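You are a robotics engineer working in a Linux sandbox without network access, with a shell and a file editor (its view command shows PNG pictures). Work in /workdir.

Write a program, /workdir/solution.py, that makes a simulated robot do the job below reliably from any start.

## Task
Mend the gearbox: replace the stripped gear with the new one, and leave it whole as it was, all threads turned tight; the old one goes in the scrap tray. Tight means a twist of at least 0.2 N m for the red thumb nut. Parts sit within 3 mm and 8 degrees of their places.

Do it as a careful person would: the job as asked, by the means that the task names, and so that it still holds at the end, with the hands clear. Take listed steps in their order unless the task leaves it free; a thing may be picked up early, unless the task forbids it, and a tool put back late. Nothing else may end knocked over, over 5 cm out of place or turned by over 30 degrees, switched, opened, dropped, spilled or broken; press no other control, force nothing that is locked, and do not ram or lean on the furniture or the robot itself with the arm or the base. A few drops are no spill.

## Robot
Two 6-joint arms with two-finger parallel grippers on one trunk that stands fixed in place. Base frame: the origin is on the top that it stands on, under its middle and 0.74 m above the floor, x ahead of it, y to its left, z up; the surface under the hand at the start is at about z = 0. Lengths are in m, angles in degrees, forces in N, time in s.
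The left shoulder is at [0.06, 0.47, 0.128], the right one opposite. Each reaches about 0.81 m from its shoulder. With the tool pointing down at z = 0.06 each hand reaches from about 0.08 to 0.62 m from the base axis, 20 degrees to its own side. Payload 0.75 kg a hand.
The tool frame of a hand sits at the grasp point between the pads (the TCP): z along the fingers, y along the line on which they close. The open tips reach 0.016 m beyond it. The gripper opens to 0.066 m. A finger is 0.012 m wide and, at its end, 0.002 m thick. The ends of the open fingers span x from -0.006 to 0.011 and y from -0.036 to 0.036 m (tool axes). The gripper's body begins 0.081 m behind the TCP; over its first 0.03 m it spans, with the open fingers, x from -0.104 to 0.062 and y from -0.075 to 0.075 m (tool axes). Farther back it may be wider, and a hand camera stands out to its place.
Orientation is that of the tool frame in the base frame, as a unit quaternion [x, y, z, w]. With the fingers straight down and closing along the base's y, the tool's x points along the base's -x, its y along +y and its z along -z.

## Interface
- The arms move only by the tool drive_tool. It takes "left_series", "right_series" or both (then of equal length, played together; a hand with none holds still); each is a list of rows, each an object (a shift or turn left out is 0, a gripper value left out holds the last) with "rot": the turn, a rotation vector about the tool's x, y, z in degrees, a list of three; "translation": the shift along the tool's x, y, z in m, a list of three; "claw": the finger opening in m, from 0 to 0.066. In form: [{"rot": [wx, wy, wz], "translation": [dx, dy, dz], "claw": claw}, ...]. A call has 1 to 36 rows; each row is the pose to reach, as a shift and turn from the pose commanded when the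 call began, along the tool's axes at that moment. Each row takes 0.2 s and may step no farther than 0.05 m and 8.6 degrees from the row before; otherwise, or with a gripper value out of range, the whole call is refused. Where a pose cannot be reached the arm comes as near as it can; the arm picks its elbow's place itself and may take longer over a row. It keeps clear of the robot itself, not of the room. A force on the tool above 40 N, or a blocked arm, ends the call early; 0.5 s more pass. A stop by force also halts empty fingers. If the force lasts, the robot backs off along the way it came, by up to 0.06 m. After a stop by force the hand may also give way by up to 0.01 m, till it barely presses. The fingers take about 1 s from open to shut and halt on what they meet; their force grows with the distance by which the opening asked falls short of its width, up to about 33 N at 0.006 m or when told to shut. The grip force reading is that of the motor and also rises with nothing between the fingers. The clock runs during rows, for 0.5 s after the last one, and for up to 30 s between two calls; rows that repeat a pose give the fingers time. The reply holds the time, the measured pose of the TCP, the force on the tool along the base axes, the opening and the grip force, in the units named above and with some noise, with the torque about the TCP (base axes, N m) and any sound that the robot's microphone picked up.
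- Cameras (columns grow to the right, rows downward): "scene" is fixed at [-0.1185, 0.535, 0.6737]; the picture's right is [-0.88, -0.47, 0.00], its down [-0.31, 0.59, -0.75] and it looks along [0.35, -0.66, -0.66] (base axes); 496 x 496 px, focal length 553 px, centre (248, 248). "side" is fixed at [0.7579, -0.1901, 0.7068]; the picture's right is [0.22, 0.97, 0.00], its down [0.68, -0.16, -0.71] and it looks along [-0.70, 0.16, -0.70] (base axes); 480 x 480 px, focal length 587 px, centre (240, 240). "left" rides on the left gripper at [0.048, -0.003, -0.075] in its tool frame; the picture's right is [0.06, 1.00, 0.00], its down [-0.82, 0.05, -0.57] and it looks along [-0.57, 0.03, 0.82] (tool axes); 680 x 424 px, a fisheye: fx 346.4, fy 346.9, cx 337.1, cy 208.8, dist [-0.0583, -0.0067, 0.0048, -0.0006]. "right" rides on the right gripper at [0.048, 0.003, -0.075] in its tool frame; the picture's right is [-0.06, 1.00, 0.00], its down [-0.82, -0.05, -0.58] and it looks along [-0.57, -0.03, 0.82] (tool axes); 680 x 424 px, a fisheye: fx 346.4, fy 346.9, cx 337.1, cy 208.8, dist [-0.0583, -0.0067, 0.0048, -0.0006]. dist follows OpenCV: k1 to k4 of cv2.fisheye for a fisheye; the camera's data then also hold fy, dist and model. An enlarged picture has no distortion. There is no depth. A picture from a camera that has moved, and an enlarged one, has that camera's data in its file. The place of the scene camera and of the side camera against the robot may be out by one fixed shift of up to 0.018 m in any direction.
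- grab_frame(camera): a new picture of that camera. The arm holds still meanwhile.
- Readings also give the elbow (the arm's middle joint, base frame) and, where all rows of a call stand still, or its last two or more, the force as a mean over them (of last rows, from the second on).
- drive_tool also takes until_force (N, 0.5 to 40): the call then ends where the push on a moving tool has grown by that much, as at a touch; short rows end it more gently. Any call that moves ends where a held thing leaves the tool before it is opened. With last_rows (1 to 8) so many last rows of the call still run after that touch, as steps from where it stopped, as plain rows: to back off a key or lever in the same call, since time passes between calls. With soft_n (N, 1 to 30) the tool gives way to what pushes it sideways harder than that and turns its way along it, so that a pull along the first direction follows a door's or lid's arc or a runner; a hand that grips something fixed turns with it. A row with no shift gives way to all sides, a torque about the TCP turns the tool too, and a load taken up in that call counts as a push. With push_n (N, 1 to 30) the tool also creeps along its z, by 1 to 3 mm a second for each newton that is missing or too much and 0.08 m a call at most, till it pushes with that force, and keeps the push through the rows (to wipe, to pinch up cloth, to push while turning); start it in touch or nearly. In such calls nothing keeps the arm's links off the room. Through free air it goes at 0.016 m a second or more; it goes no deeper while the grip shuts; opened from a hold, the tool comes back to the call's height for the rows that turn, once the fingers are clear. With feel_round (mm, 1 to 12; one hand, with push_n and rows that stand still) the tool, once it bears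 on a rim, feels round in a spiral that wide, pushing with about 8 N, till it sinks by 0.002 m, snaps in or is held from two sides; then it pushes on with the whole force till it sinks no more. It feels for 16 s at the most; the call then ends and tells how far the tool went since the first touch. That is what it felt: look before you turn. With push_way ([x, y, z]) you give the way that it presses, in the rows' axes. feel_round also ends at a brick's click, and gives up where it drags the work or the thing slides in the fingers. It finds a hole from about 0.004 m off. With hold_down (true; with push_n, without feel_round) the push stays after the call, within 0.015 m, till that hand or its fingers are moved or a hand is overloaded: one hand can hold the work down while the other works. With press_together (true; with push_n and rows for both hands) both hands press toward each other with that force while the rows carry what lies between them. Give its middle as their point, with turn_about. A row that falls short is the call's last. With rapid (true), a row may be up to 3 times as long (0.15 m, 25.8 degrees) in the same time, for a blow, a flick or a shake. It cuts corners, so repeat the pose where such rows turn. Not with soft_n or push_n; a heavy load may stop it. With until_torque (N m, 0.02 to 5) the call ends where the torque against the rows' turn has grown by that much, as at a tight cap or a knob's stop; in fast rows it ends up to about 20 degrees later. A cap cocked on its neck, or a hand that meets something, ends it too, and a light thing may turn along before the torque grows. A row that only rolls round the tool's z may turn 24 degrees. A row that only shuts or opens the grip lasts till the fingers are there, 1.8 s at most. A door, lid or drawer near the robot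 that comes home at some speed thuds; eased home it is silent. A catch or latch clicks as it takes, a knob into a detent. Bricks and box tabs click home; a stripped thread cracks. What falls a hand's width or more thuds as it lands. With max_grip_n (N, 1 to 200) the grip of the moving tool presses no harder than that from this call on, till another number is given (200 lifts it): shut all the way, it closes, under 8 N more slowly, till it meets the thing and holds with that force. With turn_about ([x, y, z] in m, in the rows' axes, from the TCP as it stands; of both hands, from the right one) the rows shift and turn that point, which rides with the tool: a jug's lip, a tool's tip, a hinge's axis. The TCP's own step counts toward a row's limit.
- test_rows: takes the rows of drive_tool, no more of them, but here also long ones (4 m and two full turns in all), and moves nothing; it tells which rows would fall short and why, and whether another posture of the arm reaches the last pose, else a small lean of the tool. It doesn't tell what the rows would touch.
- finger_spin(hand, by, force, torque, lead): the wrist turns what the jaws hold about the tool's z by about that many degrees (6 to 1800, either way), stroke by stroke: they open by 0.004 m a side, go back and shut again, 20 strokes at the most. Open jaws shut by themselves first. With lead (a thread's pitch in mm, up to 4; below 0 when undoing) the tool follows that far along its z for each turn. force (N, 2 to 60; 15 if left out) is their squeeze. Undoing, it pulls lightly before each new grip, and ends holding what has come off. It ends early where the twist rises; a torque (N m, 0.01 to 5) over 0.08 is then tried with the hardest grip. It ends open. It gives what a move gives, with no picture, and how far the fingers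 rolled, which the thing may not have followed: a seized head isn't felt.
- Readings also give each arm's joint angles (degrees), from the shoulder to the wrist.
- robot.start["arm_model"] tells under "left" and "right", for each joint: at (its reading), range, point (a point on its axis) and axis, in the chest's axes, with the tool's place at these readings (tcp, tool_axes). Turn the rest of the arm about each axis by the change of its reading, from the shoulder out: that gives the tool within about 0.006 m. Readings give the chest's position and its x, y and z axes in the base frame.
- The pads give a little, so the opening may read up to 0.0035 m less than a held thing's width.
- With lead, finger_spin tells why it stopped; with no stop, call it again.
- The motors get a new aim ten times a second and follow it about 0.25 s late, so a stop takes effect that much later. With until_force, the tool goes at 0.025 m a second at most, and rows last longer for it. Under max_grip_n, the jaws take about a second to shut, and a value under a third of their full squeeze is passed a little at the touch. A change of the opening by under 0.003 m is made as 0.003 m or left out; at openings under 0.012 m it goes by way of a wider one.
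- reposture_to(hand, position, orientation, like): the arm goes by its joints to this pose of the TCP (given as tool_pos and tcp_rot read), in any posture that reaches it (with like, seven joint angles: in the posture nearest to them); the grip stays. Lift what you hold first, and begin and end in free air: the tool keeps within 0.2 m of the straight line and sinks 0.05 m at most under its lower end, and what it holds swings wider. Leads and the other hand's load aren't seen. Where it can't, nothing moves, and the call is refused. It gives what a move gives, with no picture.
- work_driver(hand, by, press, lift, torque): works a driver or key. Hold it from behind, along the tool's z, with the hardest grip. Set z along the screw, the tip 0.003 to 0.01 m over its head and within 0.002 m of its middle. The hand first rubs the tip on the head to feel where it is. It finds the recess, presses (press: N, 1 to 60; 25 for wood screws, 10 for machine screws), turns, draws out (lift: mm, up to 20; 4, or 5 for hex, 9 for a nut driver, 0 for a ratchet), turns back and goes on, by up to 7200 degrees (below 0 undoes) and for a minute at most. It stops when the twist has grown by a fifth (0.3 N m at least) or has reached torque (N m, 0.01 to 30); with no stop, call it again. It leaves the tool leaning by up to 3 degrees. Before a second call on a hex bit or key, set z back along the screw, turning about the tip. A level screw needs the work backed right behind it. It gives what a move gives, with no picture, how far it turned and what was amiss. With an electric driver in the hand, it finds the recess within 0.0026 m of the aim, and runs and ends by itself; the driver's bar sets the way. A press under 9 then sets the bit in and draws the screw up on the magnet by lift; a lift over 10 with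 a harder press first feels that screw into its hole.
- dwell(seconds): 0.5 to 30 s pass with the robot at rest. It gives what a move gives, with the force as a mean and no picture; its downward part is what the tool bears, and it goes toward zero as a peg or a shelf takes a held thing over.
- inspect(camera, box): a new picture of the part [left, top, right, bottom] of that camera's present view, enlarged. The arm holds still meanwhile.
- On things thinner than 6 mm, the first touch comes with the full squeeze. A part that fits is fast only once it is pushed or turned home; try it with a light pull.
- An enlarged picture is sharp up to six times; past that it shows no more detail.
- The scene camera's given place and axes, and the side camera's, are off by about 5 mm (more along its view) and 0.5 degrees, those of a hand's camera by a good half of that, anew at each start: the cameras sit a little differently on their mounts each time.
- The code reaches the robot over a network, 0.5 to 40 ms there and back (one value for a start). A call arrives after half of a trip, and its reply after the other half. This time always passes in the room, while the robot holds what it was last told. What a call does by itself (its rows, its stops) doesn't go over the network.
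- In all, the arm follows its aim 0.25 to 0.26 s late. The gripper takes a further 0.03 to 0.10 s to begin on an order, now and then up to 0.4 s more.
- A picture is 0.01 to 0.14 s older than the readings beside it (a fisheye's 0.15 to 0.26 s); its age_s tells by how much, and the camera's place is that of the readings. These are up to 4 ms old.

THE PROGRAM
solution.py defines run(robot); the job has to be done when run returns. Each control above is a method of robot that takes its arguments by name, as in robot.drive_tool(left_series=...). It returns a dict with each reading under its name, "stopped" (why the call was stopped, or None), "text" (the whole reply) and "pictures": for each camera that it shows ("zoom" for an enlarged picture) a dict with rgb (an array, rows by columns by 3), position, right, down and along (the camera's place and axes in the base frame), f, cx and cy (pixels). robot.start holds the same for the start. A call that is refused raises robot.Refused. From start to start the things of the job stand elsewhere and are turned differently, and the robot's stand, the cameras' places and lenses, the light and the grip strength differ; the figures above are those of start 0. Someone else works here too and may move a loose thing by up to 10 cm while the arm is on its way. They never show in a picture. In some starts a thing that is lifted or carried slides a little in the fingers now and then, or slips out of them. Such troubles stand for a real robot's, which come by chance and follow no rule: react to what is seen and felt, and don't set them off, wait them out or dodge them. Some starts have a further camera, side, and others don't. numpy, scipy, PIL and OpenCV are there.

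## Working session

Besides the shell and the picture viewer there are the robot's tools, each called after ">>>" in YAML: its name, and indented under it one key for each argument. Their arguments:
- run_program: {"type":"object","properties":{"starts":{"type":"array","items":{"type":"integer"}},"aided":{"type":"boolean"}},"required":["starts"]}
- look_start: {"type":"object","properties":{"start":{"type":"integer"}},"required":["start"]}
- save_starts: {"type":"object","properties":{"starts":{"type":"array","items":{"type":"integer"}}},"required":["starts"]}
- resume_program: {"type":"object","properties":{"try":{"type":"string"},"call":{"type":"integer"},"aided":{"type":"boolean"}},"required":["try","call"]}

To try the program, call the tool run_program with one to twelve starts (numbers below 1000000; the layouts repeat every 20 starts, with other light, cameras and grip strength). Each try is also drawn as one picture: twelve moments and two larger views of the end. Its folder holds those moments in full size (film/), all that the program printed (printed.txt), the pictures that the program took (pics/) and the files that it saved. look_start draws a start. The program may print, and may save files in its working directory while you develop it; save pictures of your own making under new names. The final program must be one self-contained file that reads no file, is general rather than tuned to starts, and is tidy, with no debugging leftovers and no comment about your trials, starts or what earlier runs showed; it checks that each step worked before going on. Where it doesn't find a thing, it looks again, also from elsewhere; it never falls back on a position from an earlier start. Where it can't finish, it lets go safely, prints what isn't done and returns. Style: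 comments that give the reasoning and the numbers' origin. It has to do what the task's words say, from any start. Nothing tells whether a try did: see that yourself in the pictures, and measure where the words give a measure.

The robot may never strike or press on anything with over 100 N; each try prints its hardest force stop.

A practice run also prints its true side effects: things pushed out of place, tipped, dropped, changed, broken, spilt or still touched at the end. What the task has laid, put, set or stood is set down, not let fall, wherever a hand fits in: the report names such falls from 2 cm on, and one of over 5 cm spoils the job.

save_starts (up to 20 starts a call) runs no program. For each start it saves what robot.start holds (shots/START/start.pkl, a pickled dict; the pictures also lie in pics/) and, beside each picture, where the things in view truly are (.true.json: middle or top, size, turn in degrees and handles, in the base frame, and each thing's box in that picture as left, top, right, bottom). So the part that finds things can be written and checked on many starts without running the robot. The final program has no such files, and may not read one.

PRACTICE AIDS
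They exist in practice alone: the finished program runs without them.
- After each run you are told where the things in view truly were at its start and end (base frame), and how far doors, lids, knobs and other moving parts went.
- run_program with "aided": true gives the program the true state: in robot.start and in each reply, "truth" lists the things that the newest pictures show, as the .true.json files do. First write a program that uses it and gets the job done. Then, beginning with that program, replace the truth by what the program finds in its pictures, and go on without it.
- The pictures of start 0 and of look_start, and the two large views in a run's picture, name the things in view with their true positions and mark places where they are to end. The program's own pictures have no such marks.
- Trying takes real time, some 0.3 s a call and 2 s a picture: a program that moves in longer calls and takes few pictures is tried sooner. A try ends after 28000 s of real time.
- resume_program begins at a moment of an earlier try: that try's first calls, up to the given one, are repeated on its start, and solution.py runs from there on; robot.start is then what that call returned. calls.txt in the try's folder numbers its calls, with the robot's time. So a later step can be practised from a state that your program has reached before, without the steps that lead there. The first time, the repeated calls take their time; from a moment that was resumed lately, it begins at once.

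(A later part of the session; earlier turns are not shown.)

```bash
cd /workdir/dev; cat src/60_sight.py
```

```text
# ---------------------------------------------------------------- what the robot knows of the bench

def is_grey(rgb):
    return (np.ptp(rgb, axis=-1) < 0.33 * light(rgb)) & ~is_mat(rgb)


# The fixture's grey plate is about as bright as the mat, and counts half for both of these.
def is_pale(rgb, mat):
    return is_grey(rgb) * np.interp(light(rgb) / mat, (0.7, 1.3), (0, 1))


def is_black(rgb, mat):
    return is_grey(rgb) * np.interp(light(rgb) / mat, (0.7, 1.3), (1, 0))


def is_brown(rgb, mat):
    return (tint(rgb, "red") > 0.15) & (tint(rgb, "yellow") > 0.1)


def is_red(rgb, mat=None):
    return (tint(rgb, "red") > 0.3) & (tint(rgb, "yellow") < 0.15)


def is_blue(rgb, mat=None):
    return tint(rgb, "blue") > 0.25


def is_blue_or_red(rgb, mat=None):
    return is_blue(rgb) | is_red(rgb)


class Part:
    """A loose thing. It is on its `seat` in the gearbox, in a `hand`, or lies at `pose` (None while it is lost)."""

    def __init__(self, name, kind, colour, seat=None):
        self.name, self.kind, self.colour, self.seat = name, kind, colour, seat
        self.seated, self.hand, self.in_hand, self.pose = seat is not None, None, None, None
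        self.near = None  # where it was last known to be
        self.askew = False  # it has fallen and does not stand level and upright
        self.upturned = False  # if so, its poses are those of its upturned model

    @property
    def model(self):
        return self.kind.upturned if self.upturned else self.kind

    def lose(self, near):
        self.near, self.hand, self.pose = near, None, None
        self.seated = self.askew = self.upturned = False


NEAR, FAR = (8, 4, 3), (24, 12, 6, 3, 3)  # search ranges in pixels, for a good and for a rough first guess


def scan(view, model, pose, reach, rise, turn, grain):
    """Poses near one, in steps of `grain` pixels, with those first whose outline the picture shows best.

    It searches `reach` sideways, `rise` along the line of sight and `turn` about the model's axis.
    """
    camera, eye = inverse(view.pose), carry(inverse(pose), view.pose[:3, 3])
    edges = model.edges(eye)
    shown = np.flatnonzero(view.shows(view.project(carry(pose, edges.points))))
    if len(shown) < 20:
        return []
    sparse = edges.only(np.random.default_rng(0).permutation(shown)[:120])
    radius, step = norm(sparse.points[:, :2]).max(), max(grain * norm(eye) / view.focal[0], 0.0007)
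    tries = lattice(span(reach, step), span(reach, step), span(rise, step * norm(eye) / radius),
                    span(min(turn, model.period / 2 - step / radius / 2), step / radius))
    poses = np.tile(np.eye(4), (len(tries), 1, 1))
    poses[:, :3, :3] = about(2, tries[:, 3])
    poses[:, :3, 3] = tries[:, :3] + tries[:, 2:3] * np.r_[eye[:2] / eye[2], 0]
    poses = pose @ poses
    scores = [outline_scores(view, sparse, camera @ poses[k:k + 2000], 0.6 * step) for k in range(0, len(poses), 2000)]
    return poses[np.argsort(-np.concatenate(scores))]


def refine(view, model, guess, spread, reach, rise, turn, rough=False):
    """Fits a model to the picture near a guessed pose (base frame). Gives the pose and the fit.

    Teeth and lobes repeat, so a scan first finds the right one. The fit, with
    the prior `spread` about the guess (in the model's axes), starts from the
    scan's best few finds, or from the best of a coarse one if it may be `rough`.
    """
    grain, tries, reaches = (4.5, 1, (8, 4, 3)) if rough else (2.5, 3, (4, 3, 2))
    seen, cov = inverse(view.pose) @ guess, np.diag(np.square(spread))
    fits = [fit_edges(view, [model.edges], lambda x: [seen @ nudged(frame(), x)], np.zeros(6), cov, reaches,
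                      gap(inverse(guess) @ pose, frame()))
            for pose in scan(view, model, guess, reach, rise, turn, grain)[:tries]]
    fit = max(fits, key=lambda fit: fit.met, default=Fit(np.zeros(6), None))
    return guess @ nudged(frame(), fit.x), fit


def refine_tilted(view, model, rough):
    """Fits a model whose middle is near a rough pose, at any tilt that a fall may leave it in."""
    centre, sink = rough[:3, 3], flat(0, 0, -(model.foot + model.thickness) / 2)
    if model is BRIDGE:
        # It may lean on the tray or the case by an end or a side.
        turns = [rough[:3, :3] @ rotation(tilt) for tilt in DEG * lattice(span(24, 8), span(25, 25), [0])]
        reach, rise, turn = 0.01, 0.025, 5 * DEG
    else:
        # Every axis from which the eye still sees the wheel's face well.
        facing = swing_onto(UP, unit(view.pose[:3, 3] - centre))
        tilts = DEG * lattice(span(60, 12), span(60, 12), [0])
        turns = [facing @ rotation(tilt) for tilt in tilts if norm(tilt) < 64 * DEG]
        reach, rise, turn = 0.007, 0.012, np.pi
    spread, merit = np.r_[[0.01] * 3, [8 * DEG] * 2, 30 * DEG], lambda find: find[1].met * find[1].share
    finds = [refine(view, model, frame(tilt, centre) @ sink, spread, reach, rise, turn, True) for tilt in turns]
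    best = sorted(finds, key=merit)[-6:]
    return max((refine(view, model, pose, spread, 0.002, 0.004, turn) for pose, _ in best), key=merit)


def shows_bore(view, model, pose):
    """Whether the picture has the crisp round edge of the bore that only a wheel's top shows."""
    edges = Edges([Edges(model.bore).moved(inverse(view.pose) @ pose)])
    found, _, valid, _ = seek_edges(view, edges, 3)
    return (valid & (norm(found - view.pixels(edges.points)) < 1.5)).mean() > 0.82


def labels(view, pose):
    """For the bridge's +y end and its other one: 1 if the picture shows the white label there, -1 if blue, else 0.

    Glare can whiten the bridge itself, so the label's place is compared with the strips beside it.
    """
    at = view.project([[carry(pose, points * (1, end, 1)) for end in (1, -1)]
                       for points in (BRIDGE.label, BRIDGE.beside_label)])
    label, beside = tint(view.colours(at), "blue").mean(-1)
    return (view.shows(at[0]).all(1) & (beside > 0.12)) * np.sign(0.65 * beside - label)


def label_ahead(view, pose):
    """The bridge's pose, turned end for end if the picture shows that its label is at the other end."""
    ahead, behind = labels(view, pose)
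    return pose @ flat(0, 0, 0, np.pi * (behind > ahead))


class Ground:
    """The bench from above: where pictures showed bare mat, and how high all else may stand."""

    CELL = 0.0025

    def __init__(self):
        self.corner = np.array([-0.1, -0.6])
        self.shape = (320, 480)
        self.points = np.r_[self.corner, 0] + self.CELL * lattice(*map(np.arange, self.shape), [0])
        self.forget()

    def forget(self):
        self.ever_bare, self.now_bare = np.zeros((2, *self.shape), bool)
        self.heights = np.zeros(self.shape)

    def cells(self, points):
        index = np.clip((points[..., :2] - self.corner) / self.CELL + 0.5, 0, np.add(self.shape, -1)).astype(int)
        return index[..., 0], index[..., 1]

    def sample(self, view, height=0.0):
        """The picture's colours on a level plane, and which cells it shows no flatter than 25 degrees."""
        sight = self.points + height * UP - view.pose[:3, 3]
        at = view.pixels(sight @ view.pose[:3, :3])
        shown = view.shows(at) & (-sight[:, 2] > 0.42 * norm(sight))
        return view.colours(at).reshape(*self.shape, 3), shown.reshape(self.shape)

    def take_in(self, view):
        colours, shown = self.sample(view)
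        bare = is_mat(colours) & shown
        self.ever_bare |= bare
        self.now_bare[shown] = bare[shown]

    def covered(self, bodies, margin):
        inside = [plan_distances(solids, carry(inverse(pose), self.points)).min(0) < margin for pose, solids in bodies]
        return np.any(inside, 0).reshape(self.shape)

    def looks_bare(self, view, pose, model):
        """Whether the picture shows only mat where the model is to stand, as far as it shows that place."""
        colours, shown = self.sample(view)
        taken = self.covered([(pose, model.plan)], 0.004) & shown & ~is_mat(colours)
        return taken.sum() < 25  # cells; a nut covers 100

    def raise_unknown(self, known):
        """Gives a height to whatever is neither mat nor known.

        It may be a bin, or the leaflet, which leans away from the robot at 60
        degrees and is 0.27 m high. Behind the mat's far edge stands a wall.
        """
        unknown = ndimage.binary_opening(~(self.ever_bare | self.covered(known, 0.010)), np.ones((7, 7)))
        unknown |= ndimage.binary_closing(unknown, np.ones((12, 1)))  # a greenish stripe across it is no gap
        unknown[:self.cells(np.array([0.07, 0]))[0]] = False  # behind the shoulders there is only the robot
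        height = np.zeros(self.shape[1])
        for k, row in enumerate(unknown):
            self.heights[k] = height = row * np.clip(height + 1.8 * self.CELL, 0.07, 0.28)
        self.heights[np.flatnonzero(self.ever_bare.sum(1) > 40).max():] = 0.28
        self.heights = ndimage.maximum_filter(self.heights, 5)

    def likeness(self, view, model, colour, height):
        """Scores places and turns, 0 to 1, by how the model's plan has the colour and its surroundings do not."""
        colours, shown = self.sample(view, height)
        mat = shown & is_mat(colours)
        mat_light = np.median(light(colours[mat])) if mat.any() else 100
        field = (shown * (colour(colours, mat_light) - 0.5)).astype(np.float32)
        radius = norm(skin(model.plan)[:, :2]).max()
        offsets = span(radius + 0.03, self.CELL)
        around = lattice(offsets, offsets, [0])
        best, turns = np.zeros(self.shape), np.zeros(self.shape)
        for yaw in [0] if isinstance(model, Wheel) else np.arange(0, np.pi, 0.006 / radius):
            distance = plan_distances(model.plan, carry(flat(0, 0, 0, -yaw), around)).min(0)
            inside, ring = distance < -0.002, np.abs(distance - 0.005 - 0.4 * model.thickness) < 0.004
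            kernel = (inside / inside.sum() - ring / ring.sum()).reshape(len(offsets), -1)
            score = cv2.filter2D(field, -1, kernel, borderType=cv2.BORDER_CONSTANT)
            turns, best = np.where(score > best, yaw, turns), np.maximum(score, best)
        best = 0.9 * best + 0.1 * ndimage.gaussian_filter(best, 2)  # so that a flat top peaks in its middle
        peaks = np.flatnonzero((best > 0.3) & (best == ndimage.maximum_filter(best, 15)))
        finds = [(best.flat[k], flat(*self.points[k, :2], 0, turns.flat[k])) for k in peaks]
        return sorted(finds, key=lambda find: -find[0])


# What one picture shows of a lost part: how surely (0 to 1), its pose, its middle, and the line of sight to that.
Find = namedtuple("Find", "score pose middle sight")
HEIGHTS = 0, 0.01, 0.03, 0.05, 0.072  # where a fallen part may lie: from the mat and the plate up to the shafts' ends


class Sight:
    """Calibration and the places of things, as the hand cameras show them."""

    def __init__(self, robot):
        self.belief = Belief()
        self.ground = Ground()
        self.arms = [Arm(robot, side, self.belief) for side in ("left", "right")]
        self.found = False
        self.belief.add("fixture", [0.03, 0.03, 0.1])  # x, y and yaw; wide, so that the pictures alone decide
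        self.belief.add("case", [0.0008, 0.0008, 0.4 * DEG])  # its play between the fixture's blocks
        seats = [flat(0, y, z) for y, z in zip(SHAFT_Y, SHOULDER_Z)]
        self.old = Part("stripped gear", GEAR, is_brown, seats[0])
        self.new = Part("new gear", GEAR, is_pale, seats[0])
        self.new.seated = False
        self.middle = Part("middle gear", GEAR, is_black, seats[1])
        self.output = Part("output gear", GEAR, is_pale, seats[2])
        self.bridge = Part("bridge", BRIDGE, is_blue, flat(0, 0, POST_TOP))
        self.nuts = [Part(name, NUT, is_red, flat(0, y, BRIDGE_TOP))
                     for name, y in zip(("first nut", "second nut"), STUD_Y)]
        self.tray = Part("scrap tray", TRAY, is_red)
        self.parts = [self.old, self.new, self.middle, self.output, self.bridge, *self.nuts, self.tray]

    def fixture(self, x=None):
        a, b, yaw = self.belief.of("fixture", x)
        return flat(a, b, 0, yaw)

    def gearbox(self, x=None):
        a, b, yaw = self.belief.of("case", x)
        return self.fixture(x) @ flat(a, b, 0, yaw)

    def pose_of(self, part):
        if part.hand:
            return part.hand.tool @ part.in_hand
        return self.gearbox() @ part.seat if part.seated else part.pose

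    def others(self, part):
        """The other parts whose places are known."""
        return [p for p in self.parts if p is not part and self.pose_of(p) is not None]

    def gearbox_solids(self, without=None):
        """The case and what is seated in it, in the gearbox's frame."""
        shifts = [(p.model.solids, p.seat[:3, 3]) for p in self.parts if p.seated and p is not without]
        return CASE_SOLIDS + [np.add(solid, (x, y, 0, 0, 0, z, z)) for solids, (x, y, z) in shifts for solid in solids]

    def bodies(self, without=None):
        """Everything of known shape that stands on the bench, as (pose, solids)."""
        loose = [(p.pose, p.model.solids) for p in self.others(without) if not (p.seated or p.hand)]
        own = [(np.eye(4), MAST)] + [(flat(*arm.chain.shoulder[:2]), FOOT) for arm in self.arms]
        return own + [(self.gearbox(), FIXTURE + self.gearbox_solids(without))] * self.found + loose

    def place_camera(self, view):
        view.pose = view.arm.tool_at(view.q) @ view.arm.lens()

    def sight_fingers(self, view):
        """Finds how the camera sits on the hand from the fingers' outline."""
        edges = finger_edges(view.width)
        bare, view.free = view.free, np.ones_like(view.free)
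        fit = fit_edges(view, [lambda eye: edges], lambda x: [inverse(view.arm.lens(x))],
                        self.belief.x, self.belief.cov, (20, 8, 4, 3))
        view.free = bare
        view.fits.append(fit)  # DEV
        return self.accept(view, fit, 0.75)

    def accept(self, view, fit, share):
        """Takes a fit into the belief, if it met that share of the edges in sight."""
        if fit.share < share or fit.met < 40:
            return False
        self.belief.x, self.belief.cov = fit.x, fit.cov
        self.place_camera(view)
        return True

    def fit_gearbox(self, view, mean, guess, reaches):
        """Fits the fixture and the case; this calibrates the arm as well."""
        solids, arm = self.gearbox_solids(), view.arm

        def unhidden(outline):
            def model(eye):
                edges = outline(eye)
                return edges.only(~hidden_by(solids, eye, edges.points))
            return model

        def place(x):
            camera = inverse(arm.tool_at(view.q, x) @ arm.lens(x))
            return camera @ self.fixture(x), camera @ self.gearbox(x)

        models = [unhidden(fixture_edges), unhidden(case_edges)]
        fit = fit_edges(view, models, place, mean, self.belief.cov, reaches, guess)
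        view.fits.append(fit)  # DEV
        return fit

    def sight_gearbox(self, view):
        """Says whether the gearbox was seen about where it is thought to be."""
        fits = (self.fit_gearbox(view, self.belief.x, None, reaches) for reaches in (NEAR, FAR))
        return any(self.accept(view, fit, 0.65) for fit in fits)

    def discover_gearbox(self, views):
        """Finds the shut gearbox anywhere in these pictures, by its blue bridge with a red nut on each end.

        The case looks alike from both ends and only its fixture does not, so
        both ways round are fitted and the best fit of all decides.
        """
        fits, spread = [], [0.01] * 5 + [0.1]
        for view in views:
            for _, pose in self.ground.likeness(view, BRIDGE, is_blue_or_red, BRIDGE_TOP)[:2]:
                pose, fit = refine(view, BRIDGE, raised(pose, POST_TOP), spread, 0.006, 0, 3 * DEG)
                for flip in (0, np.pi) if fit.share > 0.3 else ():
                    guess = self.belief.x.copy()
                    self.belief.of("fixture", guess)[:] = *pose[:2, 3], wrapped(yaw_of(pose) + flip)
                    fits.append((view, self.fit_gearbox(view, self.belief.x if self.found else guess, guess, FAR)))
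        say("   discover", [(round(f.share, 2), f.met) for _, f in fits])  # DEV
        seen = bool(fits) and self.accept(*max(fits, key=lambda find: find[1].met * find[1].share), 0.75)
        self.found |= seen
        return seen

    def sight_part(self, view, part, reach=0.006, rise=0.0):
        """Fits a part where it is thought to be. Gives its pose, or None if it is not seen there."""
        spread = np.r_[0.005, 0.005, 0.002 + rise, [0.5 * DEG] * 2, 30 * DEG]
        turn = np.pi if isinstance(part.model, Wheel) else 4 * DEG
        pose, fit = refine(view, part.model, self.pose_of(part), spread, reach, rise, turn)
        view.fits.append(fit)  # DEV
        say("   part", part.name, round(fit.share, 2), mm(gap(pose, self.pose_of(part))[:3]), "z", mm(pose[2, 3]))  # DEV
        # A right fit meets most edges, and chance up to half of them. The stripped gear lacks some of its teeth.
        # A wheel needs more than its bore's 24 points, since the end of a bare pin looks just like that.
        if fit.share < 0.55 - 0.07 * (part is self.old) or fit.met < (50 if isinstance(part.model, Wheel) else 30):
            return None
        if part.seated and view.gearbox_seen and part is not self.bridge:
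            # A picture gives a wheel's distance to 2.5 mm but its pin's place to
            # 0.7 mm, so the wheel slides along the line of sight to the pin.
            ray = carry(pose, part.model.thickness * UP) - view.pose[:3, 3]
            ray /= norm(ray)
            pose[:3, 3] += ray * (gap(self.pose_of(part), pose)[:2] @ ray[:2]) / (ray[:2] @ ray[:2] + (0.7 / 2.5) ** 2)
            say("      on pin", mm(gap(pose, self.pose_of(part))[:3]))  # DEV
        return label_ahead(view, pose) if part is self.bridge and not (part.seated or part.upturned) else pose

    def suspects(self, view, part, heights=(0,)):
        """Finds, best first, of the part's colour and size.

        It may lie on the mat, or higher up on the fixture or the tray, but not
        behind something known or where another part has the same colour.
        """
        kind, eye, finds = part.kind, view.pose[:3, 3], []
        ring = (norm(skin(kind.plan)[:, :2]).max() + 0.012) * radial(np.arange(24) * 15 * DEG)
        props = [(self.gearbox(), FIXTURE)] + [(self.tray.pose, TRAY.plan)] * (self.tray.pose is not None)
        alike = [(self.pose_of(p), p.model.plan) for p in self.others(part) if p.colour is part.colour]

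        def behind(bodies, point):
            return any(hidden_by(solids, carry(inverse(at), eye), carry(inverse(at), [point]))[0]
                       for at, solids in bodies)

        for height in heights:
            for score, pose in self.ground.likeness(view, kind, part.colour, height + kind.thickness / 2):
                middle = carry(pose, (height + kind.thickness / 2) * UP)
                if height == 0:
                    borne = self.ground.ever_bare[self.ground.cells(middle + ring)].mean() > 0.4
                else:
                    borne = any(plan_distances(plan, carry(inverse(at), [middle])).min() < 0.025 for at, plan in props)
                beyond = view.ground(view.project(middle), 0)
                if borne and not behind(self.bodies(part), middle) and not behind(alike, beyond):
                    finds.append(Find(score, raised(pose, height), middle, unit(middle - eye)))
        return sorted(finds, key=lambda find: -find.score)

    def same_suspect(self, view, part, lead):
        """The find in this picture, if any, that lies on an earlier one's line of sight. That settles its height."""
        merit = lambda find: find.score - 20 * norm(np.cross(find.middle - lead.middle, lead.sight))
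        return max((find for find in self.suspects(view, part, HEIGHTS) if merit(find) > 0), key=merit, default=None)

    def sight_fallen(self, view, part, lead):
        """Fits a part near a find, at any tilt and either way up. Gives a find, posed as an upright part, or None."""
        kind, rough = part.kind, frame(lead.pose[:3, :3], lead.middle)
        pose, fit = refine_tilted(view, kind, rough)
        if kind is BRIDGE:
            marks = labels(view, pose)
            if max(marks) == 0:
                return None  # the end that would tell is hidden
            pose = label_ahead(view, pose) if max(marks) > 0 else turned_over(kind, pose)
        elif not shows_bore(view, kind, pose):
            pose, fit = refine_tilted(view, kind.upturned, rough)
            pose = turned_over(kind, pose)
        view.fits.append(fit)  # DEV
        middle = carry(pose, kind.height / 2 * UP)
        say("   fallen", round(lead.score, 2), round(fit.share, 2), fit.met, mm(middle), "tilt", round(tilt_of(pose) / DEG))  # DEV
        taken = any(norm(carry(self.pose_of(p), kind.height / 2 * UP) - middle) < 0.008 for p in self.others(part))
        sunk = middle[2] < kind.height / 2 - 0.005
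        if fit.share < 0.55 or taken or sunk:
            return None
        return Find(fit.share, pose, middle, unit(middle - view.pose[:3, 3]))

    def sight_offered(self, view, kind, pose):
        """Fits a part that the other hand holds out. With their wrists bent sideways, the hands may differ by 15 mm."""
        found, fit = refine(view, kind, pose, np.r_[[0.005] * 3, [4 * DEG] * 2, 30 * DEG], 0.015, 0.015,
                            6 * DEG if kind is BRIDGE else np.pi)
        view.fits.append(fit)  # DEV
        say("   offered", round(fit.share, 2), fit.met, mm(gap(found, pose)[:3]), "tilt", round(np.arccos(min(1, found[:3, 2] @ pose[:3, 2])) / DEG, 1))  # DEV
        if fit.share < 0.55 or fit.met < 30:
            return None
        # A wheel's turn is kept as it was, since the fit may have gone on by a tooth.
        return found if kind is BRIDGE else frame(swing_onto(pose[:3, 2], found[:3, 2]) @ pose[:3, :3], found[:3, 3])

    def sight_load(self, view, part):
        """Fits the held part, which may have slid down or tipped about the closing line. Says whether it was seen."""
        tool, pivot = view.arm.tool, frame(at=carry(part.in_hand, part.model.grip_height * UP))
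        tipped, finds = [(tip * way * DEG, 0, 0.005) for tip in (7, 14, 21, 28) for way in (1, -1)], []
        for tip, slide, reach in [(0, 0, 0.003), (0, 0, 0.008), (0, 0.006, 0.005)] + tipped:
            guess = tool @ pivot @ frame(about(1, tip)) @ inverse(pivot) @ part.in_hand @ flat(0, 0, -slide)
            pose, fit = refine(view, part.model, guess, np.r_[[0.002] * 3, [3 * DEG] * 2, 30 * DEG], reach, reach,
                               2 * DEG if part.model is BRIDGE else np.pi)
            # A guess that starts from a mishap has to fit clearly better to be believed.
            finds.append(((fit.share - 0.1 * bool(tip or slide)) * (fit.met >= 25), pose, fit))
            if max(find[0] for find in finds) > 0.85:
                break
        _, pose, fit = max(finds, key=lambda find: find[0])
        view.fits.append(fit)  # DEV
        # A white gear over the white case shows little of its rim: enough to confirm its pose, but not to change it.
        changed = norm(gap(pose, tool @ part.in_hand)[:3]) > 0.002
        seen = fit.share > (0.6 if changed else 0.45) and fit.met >= 25
        say("   load", part.name, round(fit.share, 2), mm(gap(inverse(tool) @ pose, part.in_hand)[:3]), "tilt", round(np.arccos(min(1, (inverse(tool) @ pose)[:3, 2] @ part.in_hand[:3, 2])) / DEG, 1), "w", mm(view.width), len(finds))  # DEV
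        if seen:
            part.in_hand = inverse(tool) @ pose
        return seen
```

```bash
cd /workdir/dev; cat src/70_plan.py
```

```text
# ---------------------------------------------------------------- planning

HEADROOM = STUD_TOP + 0.018  # the hand and its load cross the bench no lower than this
# Margins, from ample to the least that will do: the room round the fingers (the hand's
# body gets three times that), and the leeway by which a joint may pass its planned limit.
MARGINS = (0.004, 0.0), (0.0015, 0.0), (0.0015, 1.0 * DEG), (0.001, 1.7 * DEG)
SPARE_OPENING = 0.012  # 6 mm a side: more than the hand's error, and little enough to fit between the shafts
STAND_OFF, SIDEWAYS = 0.07, 160 * DEG  # for a hand-over: how far apart the hands begin, and how far a forearm may roll
TURNS = np.array([flat(0, 0, 0, yaw) for yaw in np.radians(np.arange(-180, 180, 7.5))])
# The bridge's holes let it rock by 4 degrees on the studs, which spares the arm some reach.
CANTS = np.radians([0, -1.5, 1.5, -3, 3])


def grip_pose(model, yaw=0.0, lean=0.0, slide=0.0):
    """The tool's pose in a part's frame. `slide` moves the grip along the bridge.

    The fingers' lowest corner stays at the model's tip height, and the pads'
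    middle line meets the part's axis. A nut sits on the tool's own axis
    instead, so that rolling the wrist turns it.
    """
    turn = hand_turn(yaw, lean)
    beyond = (model.grip_height - model.tip_height - TIP_HALF_WIDTH * abs(np.sin(lean))) / np.cos(lean)
    return frame(turn, (0, slide, model.grip_height) + turn @ ((0, 0, beyond) - TIP * (model is not NUT, 1, 1)))


def grips(model):
    """Ways to hold a part, the most upright first.

    Close to the robot the waist's limit calls for a lean. One that tips the
    camera down is better than one that tips it up.
    """
    if model is BRIDGE:
        ways = lattice((-90, 90), span(50, 5), span(0.06, 0.02))
    else:
        ways = lattice([0], span(60, 2.5), [0])
    # Here and below, costs only rank the choices: 10 degrees of lean count as much as 25 mm off the middle.
    costs = np.abs(ways) @ (0, 0.1, 40) + 0.7 * (ways[:, 1] < 0)
    return (grip_pose(model, *ways[k] * (DEG, DEG, 1)) for k in np.argsort(costs, kind="stable"))


def backed(tools, distance):
    """Tool poses drawn back upward in the plane of the pads, so that these slide along what is between them."""
    way, tools = UP - tools[..., 2:3, 1] * tools[..., :3, 1], tools.copy()
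    tools[..., :3, 3] += distance * way / norm(way)[..., None]
    return tools


def hand_points(*openings):
    """Points on the hand (tool frame) with the fingers at each opening, and how many slacks of room each needs."""
    fingers = np.vstack([on_finger(FINGER_SKIN, side, opening) for side in (-1, 1) for opening in openings])
    return np.vstack([fingers, BODY_POINTS]), np.r_[np.ones(len(fingers)), np.full(len(BODY_POINTS), 3)]


class Planner(Sight):
    """Chooses arms, grips, places and ways that are within reach and touch nothing."""

    def __init__(self, robot):
        super().__init__(robot)
        self.bad_spots = []  # places on the mat that turned out to be taken
        self.bad_poses = []  # poses that a hand failed to get to in the present step

    def load(self, arm):
        return next((part for part in self.parts if part.hand is arm), None)

    def is_clear(self, points, room, bodies):
        """Whether points keep their room from everything. Solids count from the bench up, so the way up is free too."""
        # The fingers may brush the mat.
        floor = self.ground.heights[self.ground.cells(points)] + np.maximum(room - 0.005, -0.001)
        if (points[:, 2] < floor).any():
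            return False
        for pose, solids in bodies:
            tops = np.array(solids)[:, 6:] + pose[2, 3]
            low = points[:, 2] < tops.max() + room
            near = plan_distances(solids, carry(inverse(pose), points[low])) < room[low]
            if (near & (points[low, 2] < tops + np.maximum(room[low] - 0.003, 0.0003))).any():
                return False
        return True

    def has_failed(self, tools):
        """Which poses are much like one that a hand failed to get to."""
        places, axes = tools[..., :2, 3], tools[..., :3, 0]
        return np.any([(norm(places - bad[:2, 3]) < 0.015) & (norm(axes - bad[:3, 0]) < 20 * DEG)
                       for bad in self.bad_poses], 0)

    def best_site(self, arm, part, grip, sites, costs, slack, leeway, most=100):
        """The cheapest of the part's sites that this arm, holding it so, can come down on. Gives (cost, site)."""
        tools = sites @ grip
        q = arm.joints_for(tools)
        usable = np.flatnonzero(arm.chain.allows(q, leeway) & ~self.has_failed(tools))
        above = backed(tools[usable], 0.035)
        above[:, 2, 3] += np.maximum(HEADROOM - 0.035 - sites[usable, 2, 3], 0)
        usable = usable[arm.chain.allows(arm.joints_for(above), leeway)]
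        # Little roll keeps moves short, and a well bent arm holds its line best.
        costs = (costs + 0.15 * np.abs(q[:, 5]) + 1.5 * np.maximum(90 * DEG - q[:, 2], 0))[usable]
        points, shares = hand_points(part.model.across, part.model.across + SPARE_OPENING)
        bodies = self.bodies(part) if len(usable) else []
        for k in np.argsort(costs)[:most]:
            if self.is_clear(carry(tools[usable[k]], points), slack * shares, bodies):
                return costs[k], sites[usable[k]]
        return None

    def sites_at(self, part, pose):
        """A part's poses at one place, with their costs: the bridge may rock, and a wheel may lie any way round.

        A tilted part has fallen against something. The pads may square such a
        bridge up, and on such a wheel they best close along a level line.
        """
        if part.model is BRIDGE:
            cants = CANTS * (1 if tilt_of(pose) < DEG else 5)
            return np.array([pose @ frame(rotation([0, cant, 0])) for cant in cants]), 40 * np.abs(cants)
        slopes = np.abs((pose @ TURNS)[:, 2, 1])
        return pose @ TURNS[slopes < 0.5], 6 * slopes[slopes < 0.5]

    def seat_sites(self, part):
        return self.sites_at(part, self.gearbox() @ part.seat)

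    def tray_sites(self, part):
        """The tray's floor, its middle first; the wheel stays 6 mm from the walls."""
        spots = lattice(span(0.026, 0.013), span(0.016, 0.016), [TRAY.floor])
        sites = np.concatenate([flat(*carry(self.tray.pose, spot)[:2], TRAY.floor) @ TURNS for spot in spots])
        return sites, np.repeat(100 * norm(spots[:, :2]), len(TURNS))

    def parking_sites(self, part):
        """Bare mat near the part's seat, with room for the fingers all round."""
        bare = ndimage.binary_closing(self.ground.ever_bare, np.ones((3, 3)))
        bare &= ~self.ground.covered(self.bodies(part), 0.008)
        rooms = [ndimage.distance_transform_edt(mask) * Ground.CELL for mask in (bare, bare & self.ground.now_bare)]
        spots = lattice(np.arange(0.06, 0.5, 0.02), span(0.42, 0.02), [0])
        turns = TURNS[::2] if part.model is BRIDGE else TURNS[::4]
        sites = np.repeat(turns[None], len(spots), 0)
        sites[..., :3, 3] = spots[:, None]
        sites = sites.reshape(-1, 4, 4)
        _, _, dx, dy, radius, _, _ = part.model.plan[0]
        spine = self.ground.cells(sites[:, None, :3, 3] + sites[:, None, :3, 1] * span(dy, 0.022)[:, None])
        room, fresh = (r[spine].min(1) - radius - dx for r in rooms)
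        away = lambda point: norm(sites[:, :2, 3] - point[:2])
        # Near is good, but 30 mm of room all round is better, on mat that the newest pictures still showed bare.
        costs = 10 * away((self.gearbox() @ part.seat)[:3, 3]) + 100 * np.maximum(0.03 - room, 0) + 2 * (fresh < 0.008)
        costs += sum(5 * (away(spot) < 0.06) for spot in self.bad_spots)
        # An arm has few grips where it is folded up, and near the line of the shoulders, where the waist ends.
        costs += sum(30 * np.maximum(0.24 - away(arm.chain.shoulder), 0) for arm in self.arms)
        costs += 25 * np.maximum(0.2 - sites[:, 0, 3], 0)
        # With a lean, the hand's body reaches 0.15 m out from the fingers.
        open_air = ndimage.distance_transform_edt(self.ground.heights == 0) * Ground.CELL
        costs += 10 * np.maximum(0.15 - open_air[self.ground.cells(sites[:, :3, 3])], 0)
        if part.model is BRIDGE:
            costs += 0.3 * np.abs(np.arctan2(sites[:, 1, 0], sites[:, 0, 0]))
        return sites[room > 0.012], costs[room > 0.012]

    def choose_grip(self, part, goals):
        """An arm and its pose on the part, such that it can also put the part on one of the goals."""
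        starts = self.sites_at(part, levelled(self.pose_of(part)))
        # A part that has fallen against something may have to be taken higher up.
        for lift, margin in [(0, margin) for margin in MARGINS[:-1]] + [(0.004, MARGINS[2])]:
            for grip in (raised(grip, lift) for grip in grips(part.model)):
                plans = []
                for arm in self.arms:
                    take = self.best_site(arm, part, grip, *starts, *margin)
                    put = take and self.best_site(arm, part, grip, *goals, *margin)
                    if put:
                        plans.append((take[0] + put[0], arm, take[1] @ grip))
                if plans:
                    return min(plans, key=lambda plan: plan[0])[1:]
        return None

    def choose_site(self, part, goals):
        """Where the part goes. It lies a little otherwise in the fingers than planned, hence one more margin."""
        for margin in MARGINS:
            found = self.best_site(part.hand, part, inverse(part.in_hand), *goals, *margin, most=3000)
            if found:
                return found[1]
        return None

    def choose_meeting(self, part, taker):
        """Where the holding hand offers an upturned part, its axis level, and the other hand's upright grip on it."""
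        giver, kind = part.hand, part.kind
        held = inverse(turned_over(kind, part.in_hand))  # the giver's tool in the upright part's frame
        if kind is BRIDGE:
            slides = held[1, 3] + np.array([-0.035, 0.035])  # a finger's width and as much again to spare
            ways = lattice((-np.pi / 2, np.pi / 2), [0], slides[np.abs(slides) < 0.065])
        else:
            ways = lattice(np.arctan2(held[1, 1], held[0, 1]) + (0, np.pi), [0], [0])  # across the giver's closing line
        places = lattice(np.arange(0.22, 0.37, 0.035), span(0.08, 0.04), [0.24], np.radians(np.arange(0, 360, 15)))
        poses = np.array([frame(about(0, giver.sign * np.pi / 2) @ about(2, roll), at) for *at, roll in places])
        points, shares = hand_points(0.066)
        plans, arms = [], (giver, taker, taker)
        for grip in (grip_pose(kind, *way) for way in ways):
            tools = poses @ held, poses @ grip, poses @ grip @ frame(at=-STAND_OFF * UP)
            q = [arm.joints_for(tool) for arm, tool in zip(arms, tools)]
            usable = np.all([arm.chain.allows(angles, -3 * DEG, SIDEWAYS) for arm, angles in zip(arms, q)], 0)
            usable &= ~self.has_failed(tools[0]) & ~self.has_failed(tools[2])
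            # Little roll keeps the moves short, and a well bent wrist is far from where its two rolls fall into line.
            costs = sum(np.abs(angles) @ (0, 0, 0, 0.5, -1, 0.3) for angles in q[:2])
            plans += [(costs[k], grip, [tool[k] for tool in tools]) for k in np.flatnonzero(usable)]
        for _, grip, tools in sorted(plans, key=lambda plan: plan[0]):
            clear = all(self.is_clear(carry(tool, points), 0.008 * shares, self.bodies()) for tool in tools)
            if clear and self.way_to(giver, tools[0], None):
                return tools[0], grip
        return None

    def choose_strokes(self, nut):
        """An arm and its poses through the longest stroke on the nut, up to half a turn counterclockwise."""
        # The fingers' ends stay 6.5 mm over the bridge, for open fingers that sank beside it would push the case.
        pose = flat(*self.pose_of(nut)[:2, 3], BRIDGE_TOP + 0.0065 - NUT.tip_height)
        points, shares = hand_points(NUT.across, NUT.across + SPARE_OPENING)
        bodies, best = self.bodies(nut), None
        for lean, arm in ((lean, arm) for lean in np.radians(span(40, 2.5)) for arm in self.arms):
            tools = pose @ TURNS @ grip_pose(NUT, 0, lean)
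            q = arm.joints_for(tools)
            good = arm.chain.allows(q)
            for k in np.flatnonzero(good):
                good[k] = self.is_clear(carry(tools[k], points), 0.003 * shares, bodies)
            for first in np.flatnonzero(good):
                run = (first + np.arange(25)) % len(TURNS)
                whole = good[run] & np.r_[True, np.abs(np.diff(q[run, 5])) < np.pi]  # the roll cannot pass its own end
                run = run[np.cumprod(whole) > 0]
                # Long strokes save time, and an upright hand turns fastest and reads the twist best.
                cost = 24 / len(run) + 4 * abs(lean) + (lean != 0) + 0.5 * (lean < 0) \
                    + 0.15 * abs(q[run, 5].mean()) + 1.5 * max(90 * DEG - q[first, 2], 0)
                if len(run) > 4 and (best is None or cost < best[0]):
                    best = cost, arm, tools[run]
        if best is None:
            raise Trouble(f"no arm can turn the {nut.name}")
        return best[1:]

    def vantage(self, arm, point, distance, yaw, lean=5 * DEG):
        """A pose near that yaw and lean whose camera has the point in the free upper part of its picture."""
        sight = arm.lens()[:3, :3] @ (0, -np.sin(20 * DEG), np.cos(20 * DEG))
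        ways = lattice(np.radians(np.arange(-180, 180, 15)), np.radians(span(40, 5)))
        points, shares = hand_points(0.066)
        for way in sorted(ways, key=lambda way: abs(wrapped(way[0] - yaw)) + 2 * abs(way[1] - lean)):
            turn = hand_turn(*way)
            tool = frame(turn, point - turn @ (distance * sight + arm.lens()[:3, 3]))
            reached = arm.chain.allows(arm.joints_for(tool)) and not self.has_failed(tool)
            if reached and self.is_clear(carry(tool, points), 0.008 * shares, self.bodies()):
                return tool
        return None

    def way_to(self, arm, goal, opening, headroom=HEADROOM):
        """Joint angles for going straight up, across and straight down, or None.

        Where something is in the way, the hand goes over or before it.
        """
        points, shares = hand_points(arm.width, opening or arm.width)
        load = self.load(arm)
        if load:
            points = np.vstack([points, carry(load.in_hand, skin(load.model.solids))])
            shares = np.pad(shares, (0, len(points) - len(shares)), constant_values=2)
        lowest = lambda tool: carry(tool, points)[:, 2].min()

        def upright(tool):
            rise = max(headroom - lowest(tool), 0)
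            return [raised(tool, height) for height in np.linspace(0, rise, 2 + int(rise / 0.02))]

        up, down = upright(arm.tool), upright(goal)[::-1]
        ends = arm.joints_for([up[-1], down[0]])
        share = np.linspace(0, 1, 2 + int(np.abs((ends[1] - ends[0]) / np.radians([4, 4, 5, 7, 7, 7])).max()))
        line = np.interp(share, (0, 1), (lowest(up[-1]), lowest(down[0])))
        swung = map(arm.tool_at, np.linspace(*ends, len(share)))
        level = [raised(tool, height - lowest(tool)) for tool, height in zip(swung, line)]
        nearest, bodies = min(up[-1][0, 3], down[0][0, 3]), self.bodies()
        for slack, hump, pull, steep in lattice((0.004, 0.001), (0, 0.05, 0.1, 0.15, 0.2), (0, 1), (4, 100)):
            corners = [nudged(tool, weight * np.r_[pull * min(nearest - tool[0, 3], 0), 0, hump, 0, 0, 0])
                       for tool, weight in zip(level, np.minimum(steep * np.minimum(share, 1 - share), 1))]
            across = [nudged(a, gap(b, a) * t) for a, b in zip(corners, corners[1:])
                      for t in np.linspace(0, 1, 1 + int(norm(gap(b, a)[:3]) / 0.045), endpoint=False)] + corners[-1:]
            if all(arm.chain.allows(arm.joints_for(tool), 1.5 * DEG, SIDEWAYS)
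                   and self.is_clear(carry(tool, points), slack * shares, bodies) for tool in across[1:-1]):
                return [arm.joints_for(stretch) for stretch in (up, across, down)]
        return None
```

```bash
cd /workdir/dev; sed -n 1,330p src/80_job.py
```

```text
# ---------------------------------------------------------------- the job

# A nut runs 6.2 turns, at 1 mm each, between the thread's start and the bridge.
THREAD_TURNS, THREAD_START = 6.2, BRIDGE_TOP + 0.006
# The twist to reach, over the joints' friction: well above the 0.2 N m asked, and below the 0.55 at which pads slip.
TIGHT = 0.34
TRIES = 8  # for each step; one fall can use up three or four of them
SURE = 0.8  # a fallen part counts as found when the shares of its outline that pictures show add up to this


def resting_height(part):
    """How far down its shaft or stud a part goes without being turned."""
    return THREAD_START if part.kind is NUT else part.seat[2, 3]


class Mender(Planner):
    """The steps of the job. Each checks its result and raises Trouble where it failed."""

    def __init__(self, robot):
        super().__init__(robot)
        self.robot, self.resting = robot, set()
        self.steps = self.plan_steps()

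    # ------------------------------------------------------------ moving and looking

    def travel(self, arm, goal, opening=None):
        """Takes a hand to a pose, after the other has made room."""
        for other in self.arms:
            if other is not arm:
                self.rest(other)
        self.resting.discard(arm)
        self.cross(arm, goal, opening)

    def cross(self, arm, goal, opening):
        # Until the bench is mapped, the hands stay as high as they began.
        way = self.way_to(arm, goal, opening, HEADROOM if self.found else 0.22)
        if way is None:
            self.bad_poses.append(goal)
            raise Trouble(f"there is no free way for the {arm.side} hand")
        up, across, down = way
        if norm(up[-1] - up[0]) > DEG:
            arm.follow(up[1:], touching=True, rest=0)
            self.check(arm)
        if not arm.aim_known:
            arm.restate_aim()
        claw = None if opening is None or abs(opening - arm.width) < 0.002 else opening
        arm.follow(np.vstack([across[1:], down[1:]]), claw=claw)
        if not arm.stopped and norm(gap(goal, arm.tool)[:3]) > 0.015:
            arm.aim_known, arm.stopped = False, "fell short of its place"
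        self.check(arm)

    def rest(self, arm):
        """Parks a hand straight ahead of its shoulder, out of the other's reach."""
        if arm not in self.resting:
            self.cross(arm, frame(hand_turn(0), arm.chain.shoulder + (0.2, -0.03 * arm.sign, 0.13)), None)
            self.resting.add(arm)

    def check(self, arm):
        """Raises Trouble if the hand has lost its load or its last move was cut short."""
        load = self.load(arm)
        if load and arm.width < load.model.across - 0.006:  # the pads alone give by up to 3.5 mm
            # The fingers may have shut on the bare shaft, and would lift the case by it.
            arm.grip(load.model.across + SPARE_OPENING)
            load.lose(arm.tool[:2, 3])
            raise Trouble(f"the {load.name} slipped out of the fingers")
        if arm.stopped:
            self.bad_poses.append(arm.goal)
            raise Trouble(f"the {arm.side} hand {arm.stopped}")

    def look(self, arm):
        """Takes a picture and updates the load's pose in the fingers, the calibration and the map from it."""
        view, load = arm.picture(), self.load(arm)
        self.check(arm)
        if load:
            upright = load.in_hand[:3, 2]
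            view.load_seen = self.sight_load(view, load)
            if upright @ load.in_hand[:3, 2] < np.cos(4 * DEG):
                raise Trouble(f"the {load.name} has tipped in the fingers")  # the hand needs another pose for it
            for solid in load.model.solids:
                view.hide(carry(self.pose_of(load), skin([solid])), 3 if view.load_seen else 20)
        view.gearbox_seen = self.sight_gearbox(view)
        self.ground.take_in(view)
        return view

    def overlook(self, arm, side=0.21):
        """Poses high up whose pictures together cover this arm's half of the bench, each a strip above the fingers."""
        for lean in (-14, 5, 24):  # the wrist stays put, 0.49 m up, so the hand passes over the leaflet
            turn = hand_turn(0, lean * DEG)
            yield frame(turn, (0.2, side * arm.sign, 0.49) + arm.chain.hand * turn[:, 2])

    # ------------------------------------------------------------ finding things

    def survey(self):
        """Finds the gearbox, calibrates both arms on it, maps the bench and finds the tray and the new gear."""
        views = []
        for side in (0.21, 0.15, 0.3):
            for arm in self.arms:
                for pose in self.overlook(arm, side):
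                    self.cross(arm, pose, 0.066)
                    views.append(arm.picture())
                    self.sight_fingers(views[-1])
            for view in views:
                self.place_camera(view)
            if self.discover_gearbox(views):
                break
        else:
            raise Trouble("the gearbox was not found")
        for view in views:
            self.place_camera(view)
            self.sight_gearbox(view) or self.discover_gearbox([view])
        self.map_bench(views)
        for arm in self.arms:
            sightings = 0
            for distance, yaw in ((0.25, 0), (0.19, 60), (0.19, -60), (0.22, 30), (0.22, -30)):
                pose = self.vantage(arm, carry(self.gearbox(), (0, 0.03 * arm.sign, 0.03)), distance, yaw * DEG)
                if pose is not None and sightings < 3:
                    self.travel(arm, pose)
                    views.append(arm.picture())
                    self.sight_fingers(views[-1])
                    sightings += self.sight_gearbox(views[-1]) or self.discover_gearbox(views[-1:])
            if not sightings:
                raise Trouble(f"the {arm.side} camera does not make out the gearbox")
        self.map_bench(views)

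    def map_bench(self, views):
        self.ground.forget()
        for view in views:
            self.place_camera(view)
            self.ground.take_in(view)
        for part in (self.tray, self.new):
            finds = [find for view in views for find in self.suspects(view, part) if find.score > 0.45]
            part.pose = max(finds, key=lambda find: find.score).pose if finds else None
        self.map_heights()

    def map_heights(self):
        plans = [(pose, TRAY.plan if solids is TRAY.solids else solids) for pose, solids in self.bodies()]
        self.ground.raise_unknown(plans)

    def nearest_first(self, point):
        return sorted(self.arms, key=lambda arm: norm(arm.chain.shoulder - point))

    def look_at(self, point, distance, yaw, lean=5 * DEG):
        """A picture of a point, by the nearer hand that can take it; None if neither can."""
        for arm in self.nearest_first(point):
            pose = self.vantage(arm, point, distance, yaw, lean)
            if pose is not None:
                return self.look_from(arm, pose)
        return None

    def look_from(self, arm, pose):
        """A picture from that pose, or None if the hand does not get there: a search goes on without it."""
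        try:
            self.travel(arm, pose, None if self.load(arm) else 0.066)
            return self.look(arm)
        except Trouble as trouble:
            print(f"Trouble: {trouble}.")
            return None

    def wide_views(self, point):
        """Pictures of a place from three sides, then of the whole bench."""
        yield from filter(None, (self.look_at(point, 0.3, yaw * DEG) for yaw in (0, 90, -90)))
        for arm in self.nearest_first(point):
            yield from filter(None, (self.look_from(arm, pose) for pose in self.overlook(arm)))

    def leads(self, part, point):
        """Where a lost part may lie: the likely places as each picture shows them, and at last the doubtful ones."""
        doubtful = []
        for view in self.wide_views(point):
            finds = self.suspects(view, part, HEIGHTS[:1] if part is self.tray else HEIGHTS)
            yield from (find for find in finds if find.score > 0.6)
            doubtful += finds
        yield from sorted(doubtful, key=lambda find: 2 * norm(find.middle - point) - find.score)[:40]

    def search(self, part):
        """Looks for a part that is not where it was thought to be."""
        point = np.r_[self.gearbox()[:2, 3] if part.near is None else part.near, 0]
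        near_seat = part.seat is not None and norm((self.gearbox() @ part.seat)[:2, 3] - point[:2]) < 0.08
        if near_seat and self.find_on_seat(part):
            return
        tried = []
        for lead in self.leads(part, point):
            if part is self.tray:
                part.pose = lead.pose
                return
            if all(norm(np.cross(lead.middle - old.middle, old.sight)) > 0.02 for old in tried):
                if self.examine(part, lead):
                    return
                tried.append(lead)
        raise Trouble(f"the {part.name} was not found")

    def examine(self, part, lead):
        """Looks closely from three sides where a lost part may be. Says whether it is there, and notes how it lies."""
        kind, finds = part.kind, []
        # The whole bridge shows only when it lies across the picture.
        distance, sides = (0.22, (0, 180, 30)) if kind is BRIDGE else (0.15, (0, 120, -120))
        yaws = list(yaw_of(lead.pose) + np.radians(sides))
        while yaws:
            yaw = yaws.pop(0)
            view = self.look_at(lead.middle, distance, yaw, -25 * DEG)
            match = view and (lead._replace(middle=finds[-1].middle) if finds else self.same_suspect(view, part, lead))
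            lead, find = match or lead, match and self.sight_fallen(view, part, match)
            if find:
                if not finds and find.score < SURE:
                    yaws += [yaw + 30 * DEG, yaw - 30 * DEG]  # a wheel on edge shows its face to one side only
                finds.append(find)
        agree = lambda a, b: norm(a.middle - b.middle) < 0.01 and a.pose[:3, 2] @ b.pose[:3, 2] > np.cos(15 * DEG)
        support = lambda group: sum(find.score for find in group)
        group = max(([b for b in finds if agree(a, b)] for a in finds), key=support, default=[])
        if support(group) < SURE:
            return False
        # A picture tells a place three times as well across its line of sight as along it.
        weights = [np.eye(3) - 0.9 * np.outer(find.sight, find.sight) for find in group]
        middle = np.linalg.solve(sum(weights), sum(weight @ find.middle for weight, find in zip(weights, group)))
        pose = frame(max(group, key=lambda find: find.score).pose[:3, :3], middle) @ flat(0, 0, -kind.height / 2)
        part.upturned = tilt_of(pose) > 100 * DEG
        part.pose = levelled(turned_over(kind, pose) if part.upturned else pose)
        part.askew = part.upturned or tilt_of(part.pose) > DEG
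        if tilt_of(part.pose) < DEG and part.pose[2, 3] < 0.003:
            part.pose[2, 3] = 0  # it lies flat on the mat
        return True

    def find_on_seat(self, part):
        """Says whether a lost part is on its seat, as it is when it has slipped out over its shaft or stud.

        From above, a white gear may not stand out from the white case. At a slant, its shaded teeth do.
        """
        for yaw, lean in np.radians([(0, 5), (0, -25), (70, -25), (-70, -25)]):
            view = self.look_at((self.gearbox() @ part.seat)[:3, 3], 0.14, yaw, lean)
            if view:
                part.seated = True
                pose = self.sight_part(view, part, 0.002, 0.008)
                part.seated = pose is not None and pose[2, 3] < resting_height(part) + 0.003
                if part.seated:
                    break
        return part.seated

    def mislay(self, part):
        part.lose(self.pose_of(part)[:2, 3])
        raise Trouble(f"the {part.name} is not where it was")

    # ------------------------------------------------------------ taking and putting

    def clear_height(self, part):
        """How far over its grip the hand is clear of a part and of the pin that it sits on."""
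        return max(part.model.height + 0.02, (part.kind.pin_top + 0.01 - part.seat[2, 3]) * part.seated)

    def take(self, part, goals):
        """Picks a part up, with a grip that suits where it is to go."""
        plan = self.choose_grip(part, goals(part)) or self.choose_grip(part, self.parking_sites(part))
        if plan is None:
            self.bad_poses.clear()
            self.map_heights()  # later pictures may have shown free mat that was hidden at first
            if tilt_of(self.pose_of(part)) > 60 * DEG:  # on edge, it may be easier to get at from its other face
                part.pose, part.upturned = turned_over(part.kind, part.pose), not part.upturned
            raise Trouble(f"no hand can take the {part.name}")
        (arm, tool), model, planned = plan, part.model, self.pose_of(part)
        opening = model.across + SPARE_OPENING
        self.travel(arm, backed(tool, self.clear_height(part)), opening)
        pose = self.sight_part(self.look(arm), part, *((0.002, 0.008) if part.seated else (0.010, 0)))
        if pose is None:
            self.mislay(part)
        if not part.seated:
            part.pose = pose
        twist = wrapped(yaw_of(pose) - yaw_of(planned)) if model is BRIDGE else 0
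        if abs(twist) > 10 * DEG:
            raise Trouble("the bridge lies the other way round")
        tool = flat(*pose[:3, 3], twist) @ flat(*-planned[:3, 3]) @ tool
        above = backed(tool, model.height - model.tip_height + 0.004)
        arm.line(above, 0.01)
        arm.settle(above, 0.0012)
        if not arm.stopped:
            arm.line(tool, 0.005, touching=True)
        if norm(gap(tool, arm.tool)[:3]) < 0.005:
            arm.settle(tool, 0.001, 4)
        if arm.stopped or norm(gap(tool, arm.tool)[:3]) > 0.003:
            self.bad_poses.append(tool)
            raise Trouble(f"the fingers do not get down round the {part.name}")
        arm.grip(0)
        if abs(arm.width - model.across) > 0.003:
            arm.grip(opening)
            self.bad_poses.append(tool)
            raise Trouble(f"the fingers missed the {part.name}")
        was_seated = part.seated
        self.hold(arm, part, pose)
        if was_seated:
            self.draw_off(part)

    def hold(self, arm, part, pose):
        """Notes that the fingers have shut on a part at that pose. The pads square it up between them."""
        closing, axis = arm.tool[:3, 1], pose[:3, 2]
        pose = nudged(pose, np.r_[0, 0, 0, np.cross(closing, axis) * (closing @ axis)])
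        part.hand, part.seated, part.in_hand = arm, False, inverse(arm.tool) @ pose

    def hand_over(self, part):
        """Rights a held part that is upside down: the other hand takes it by its far face."""
        giver, kind = part.hand, part.kind
        taker = next(arm for arm in self.arms if arm is not giver)
        plan = self.choose_meeting(part, taker)
        if plan is None:
            self.set_down(part, self.parking_sites)
            raise Trouble(f"the {part.name} cannot be handed over with this grip")
        (offer, grip), opening = plan, kind.across + SPARE_OPENING
        self.travel(giver, offer)
        self.sight_load(giver.picture(), part)
        pose = turned_over(kind, self.pose_of(part))
        self.resting.discard(taker)
        self.cross(taker, pose @ grip @ frame(at=-STAND_OFF * UP), opening)
        for distance in (0.025, 0):
            view = taker.picture()
            pose = self.sight_offered(view, kind, pose)
            if pose is None:
                break
            goal = pose @ grip @ frame(at=-distance * UP)
            taker.line(goal, 0.006)
            taker.settle(goal, 0.0012)
            if taker.stopped or norm(gap(goal, taker.tool)[:3]) > 0.003:
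                break
        else:
            taker.grip(0)
        if abs(taker.width - kind.across) > 0.003:
            taker.grip(opening)
            taker.line(taker.tool @ frame(at=-STAND_OFF * UP), 0.01, touching=True)
            self.bad_poses.append(offer)
            # It may not be held as it is thought to be, so it goes back on the mat to be made out anew.
            self.set_down(part, self.parking_sites)
            part.lose(part.pose[:2, 3])
            raise Trouble(f"the {taker.side} hand did not get hold of the {part.name}")
        giver.grip(part.model.across + SPARE_OPENING)
```

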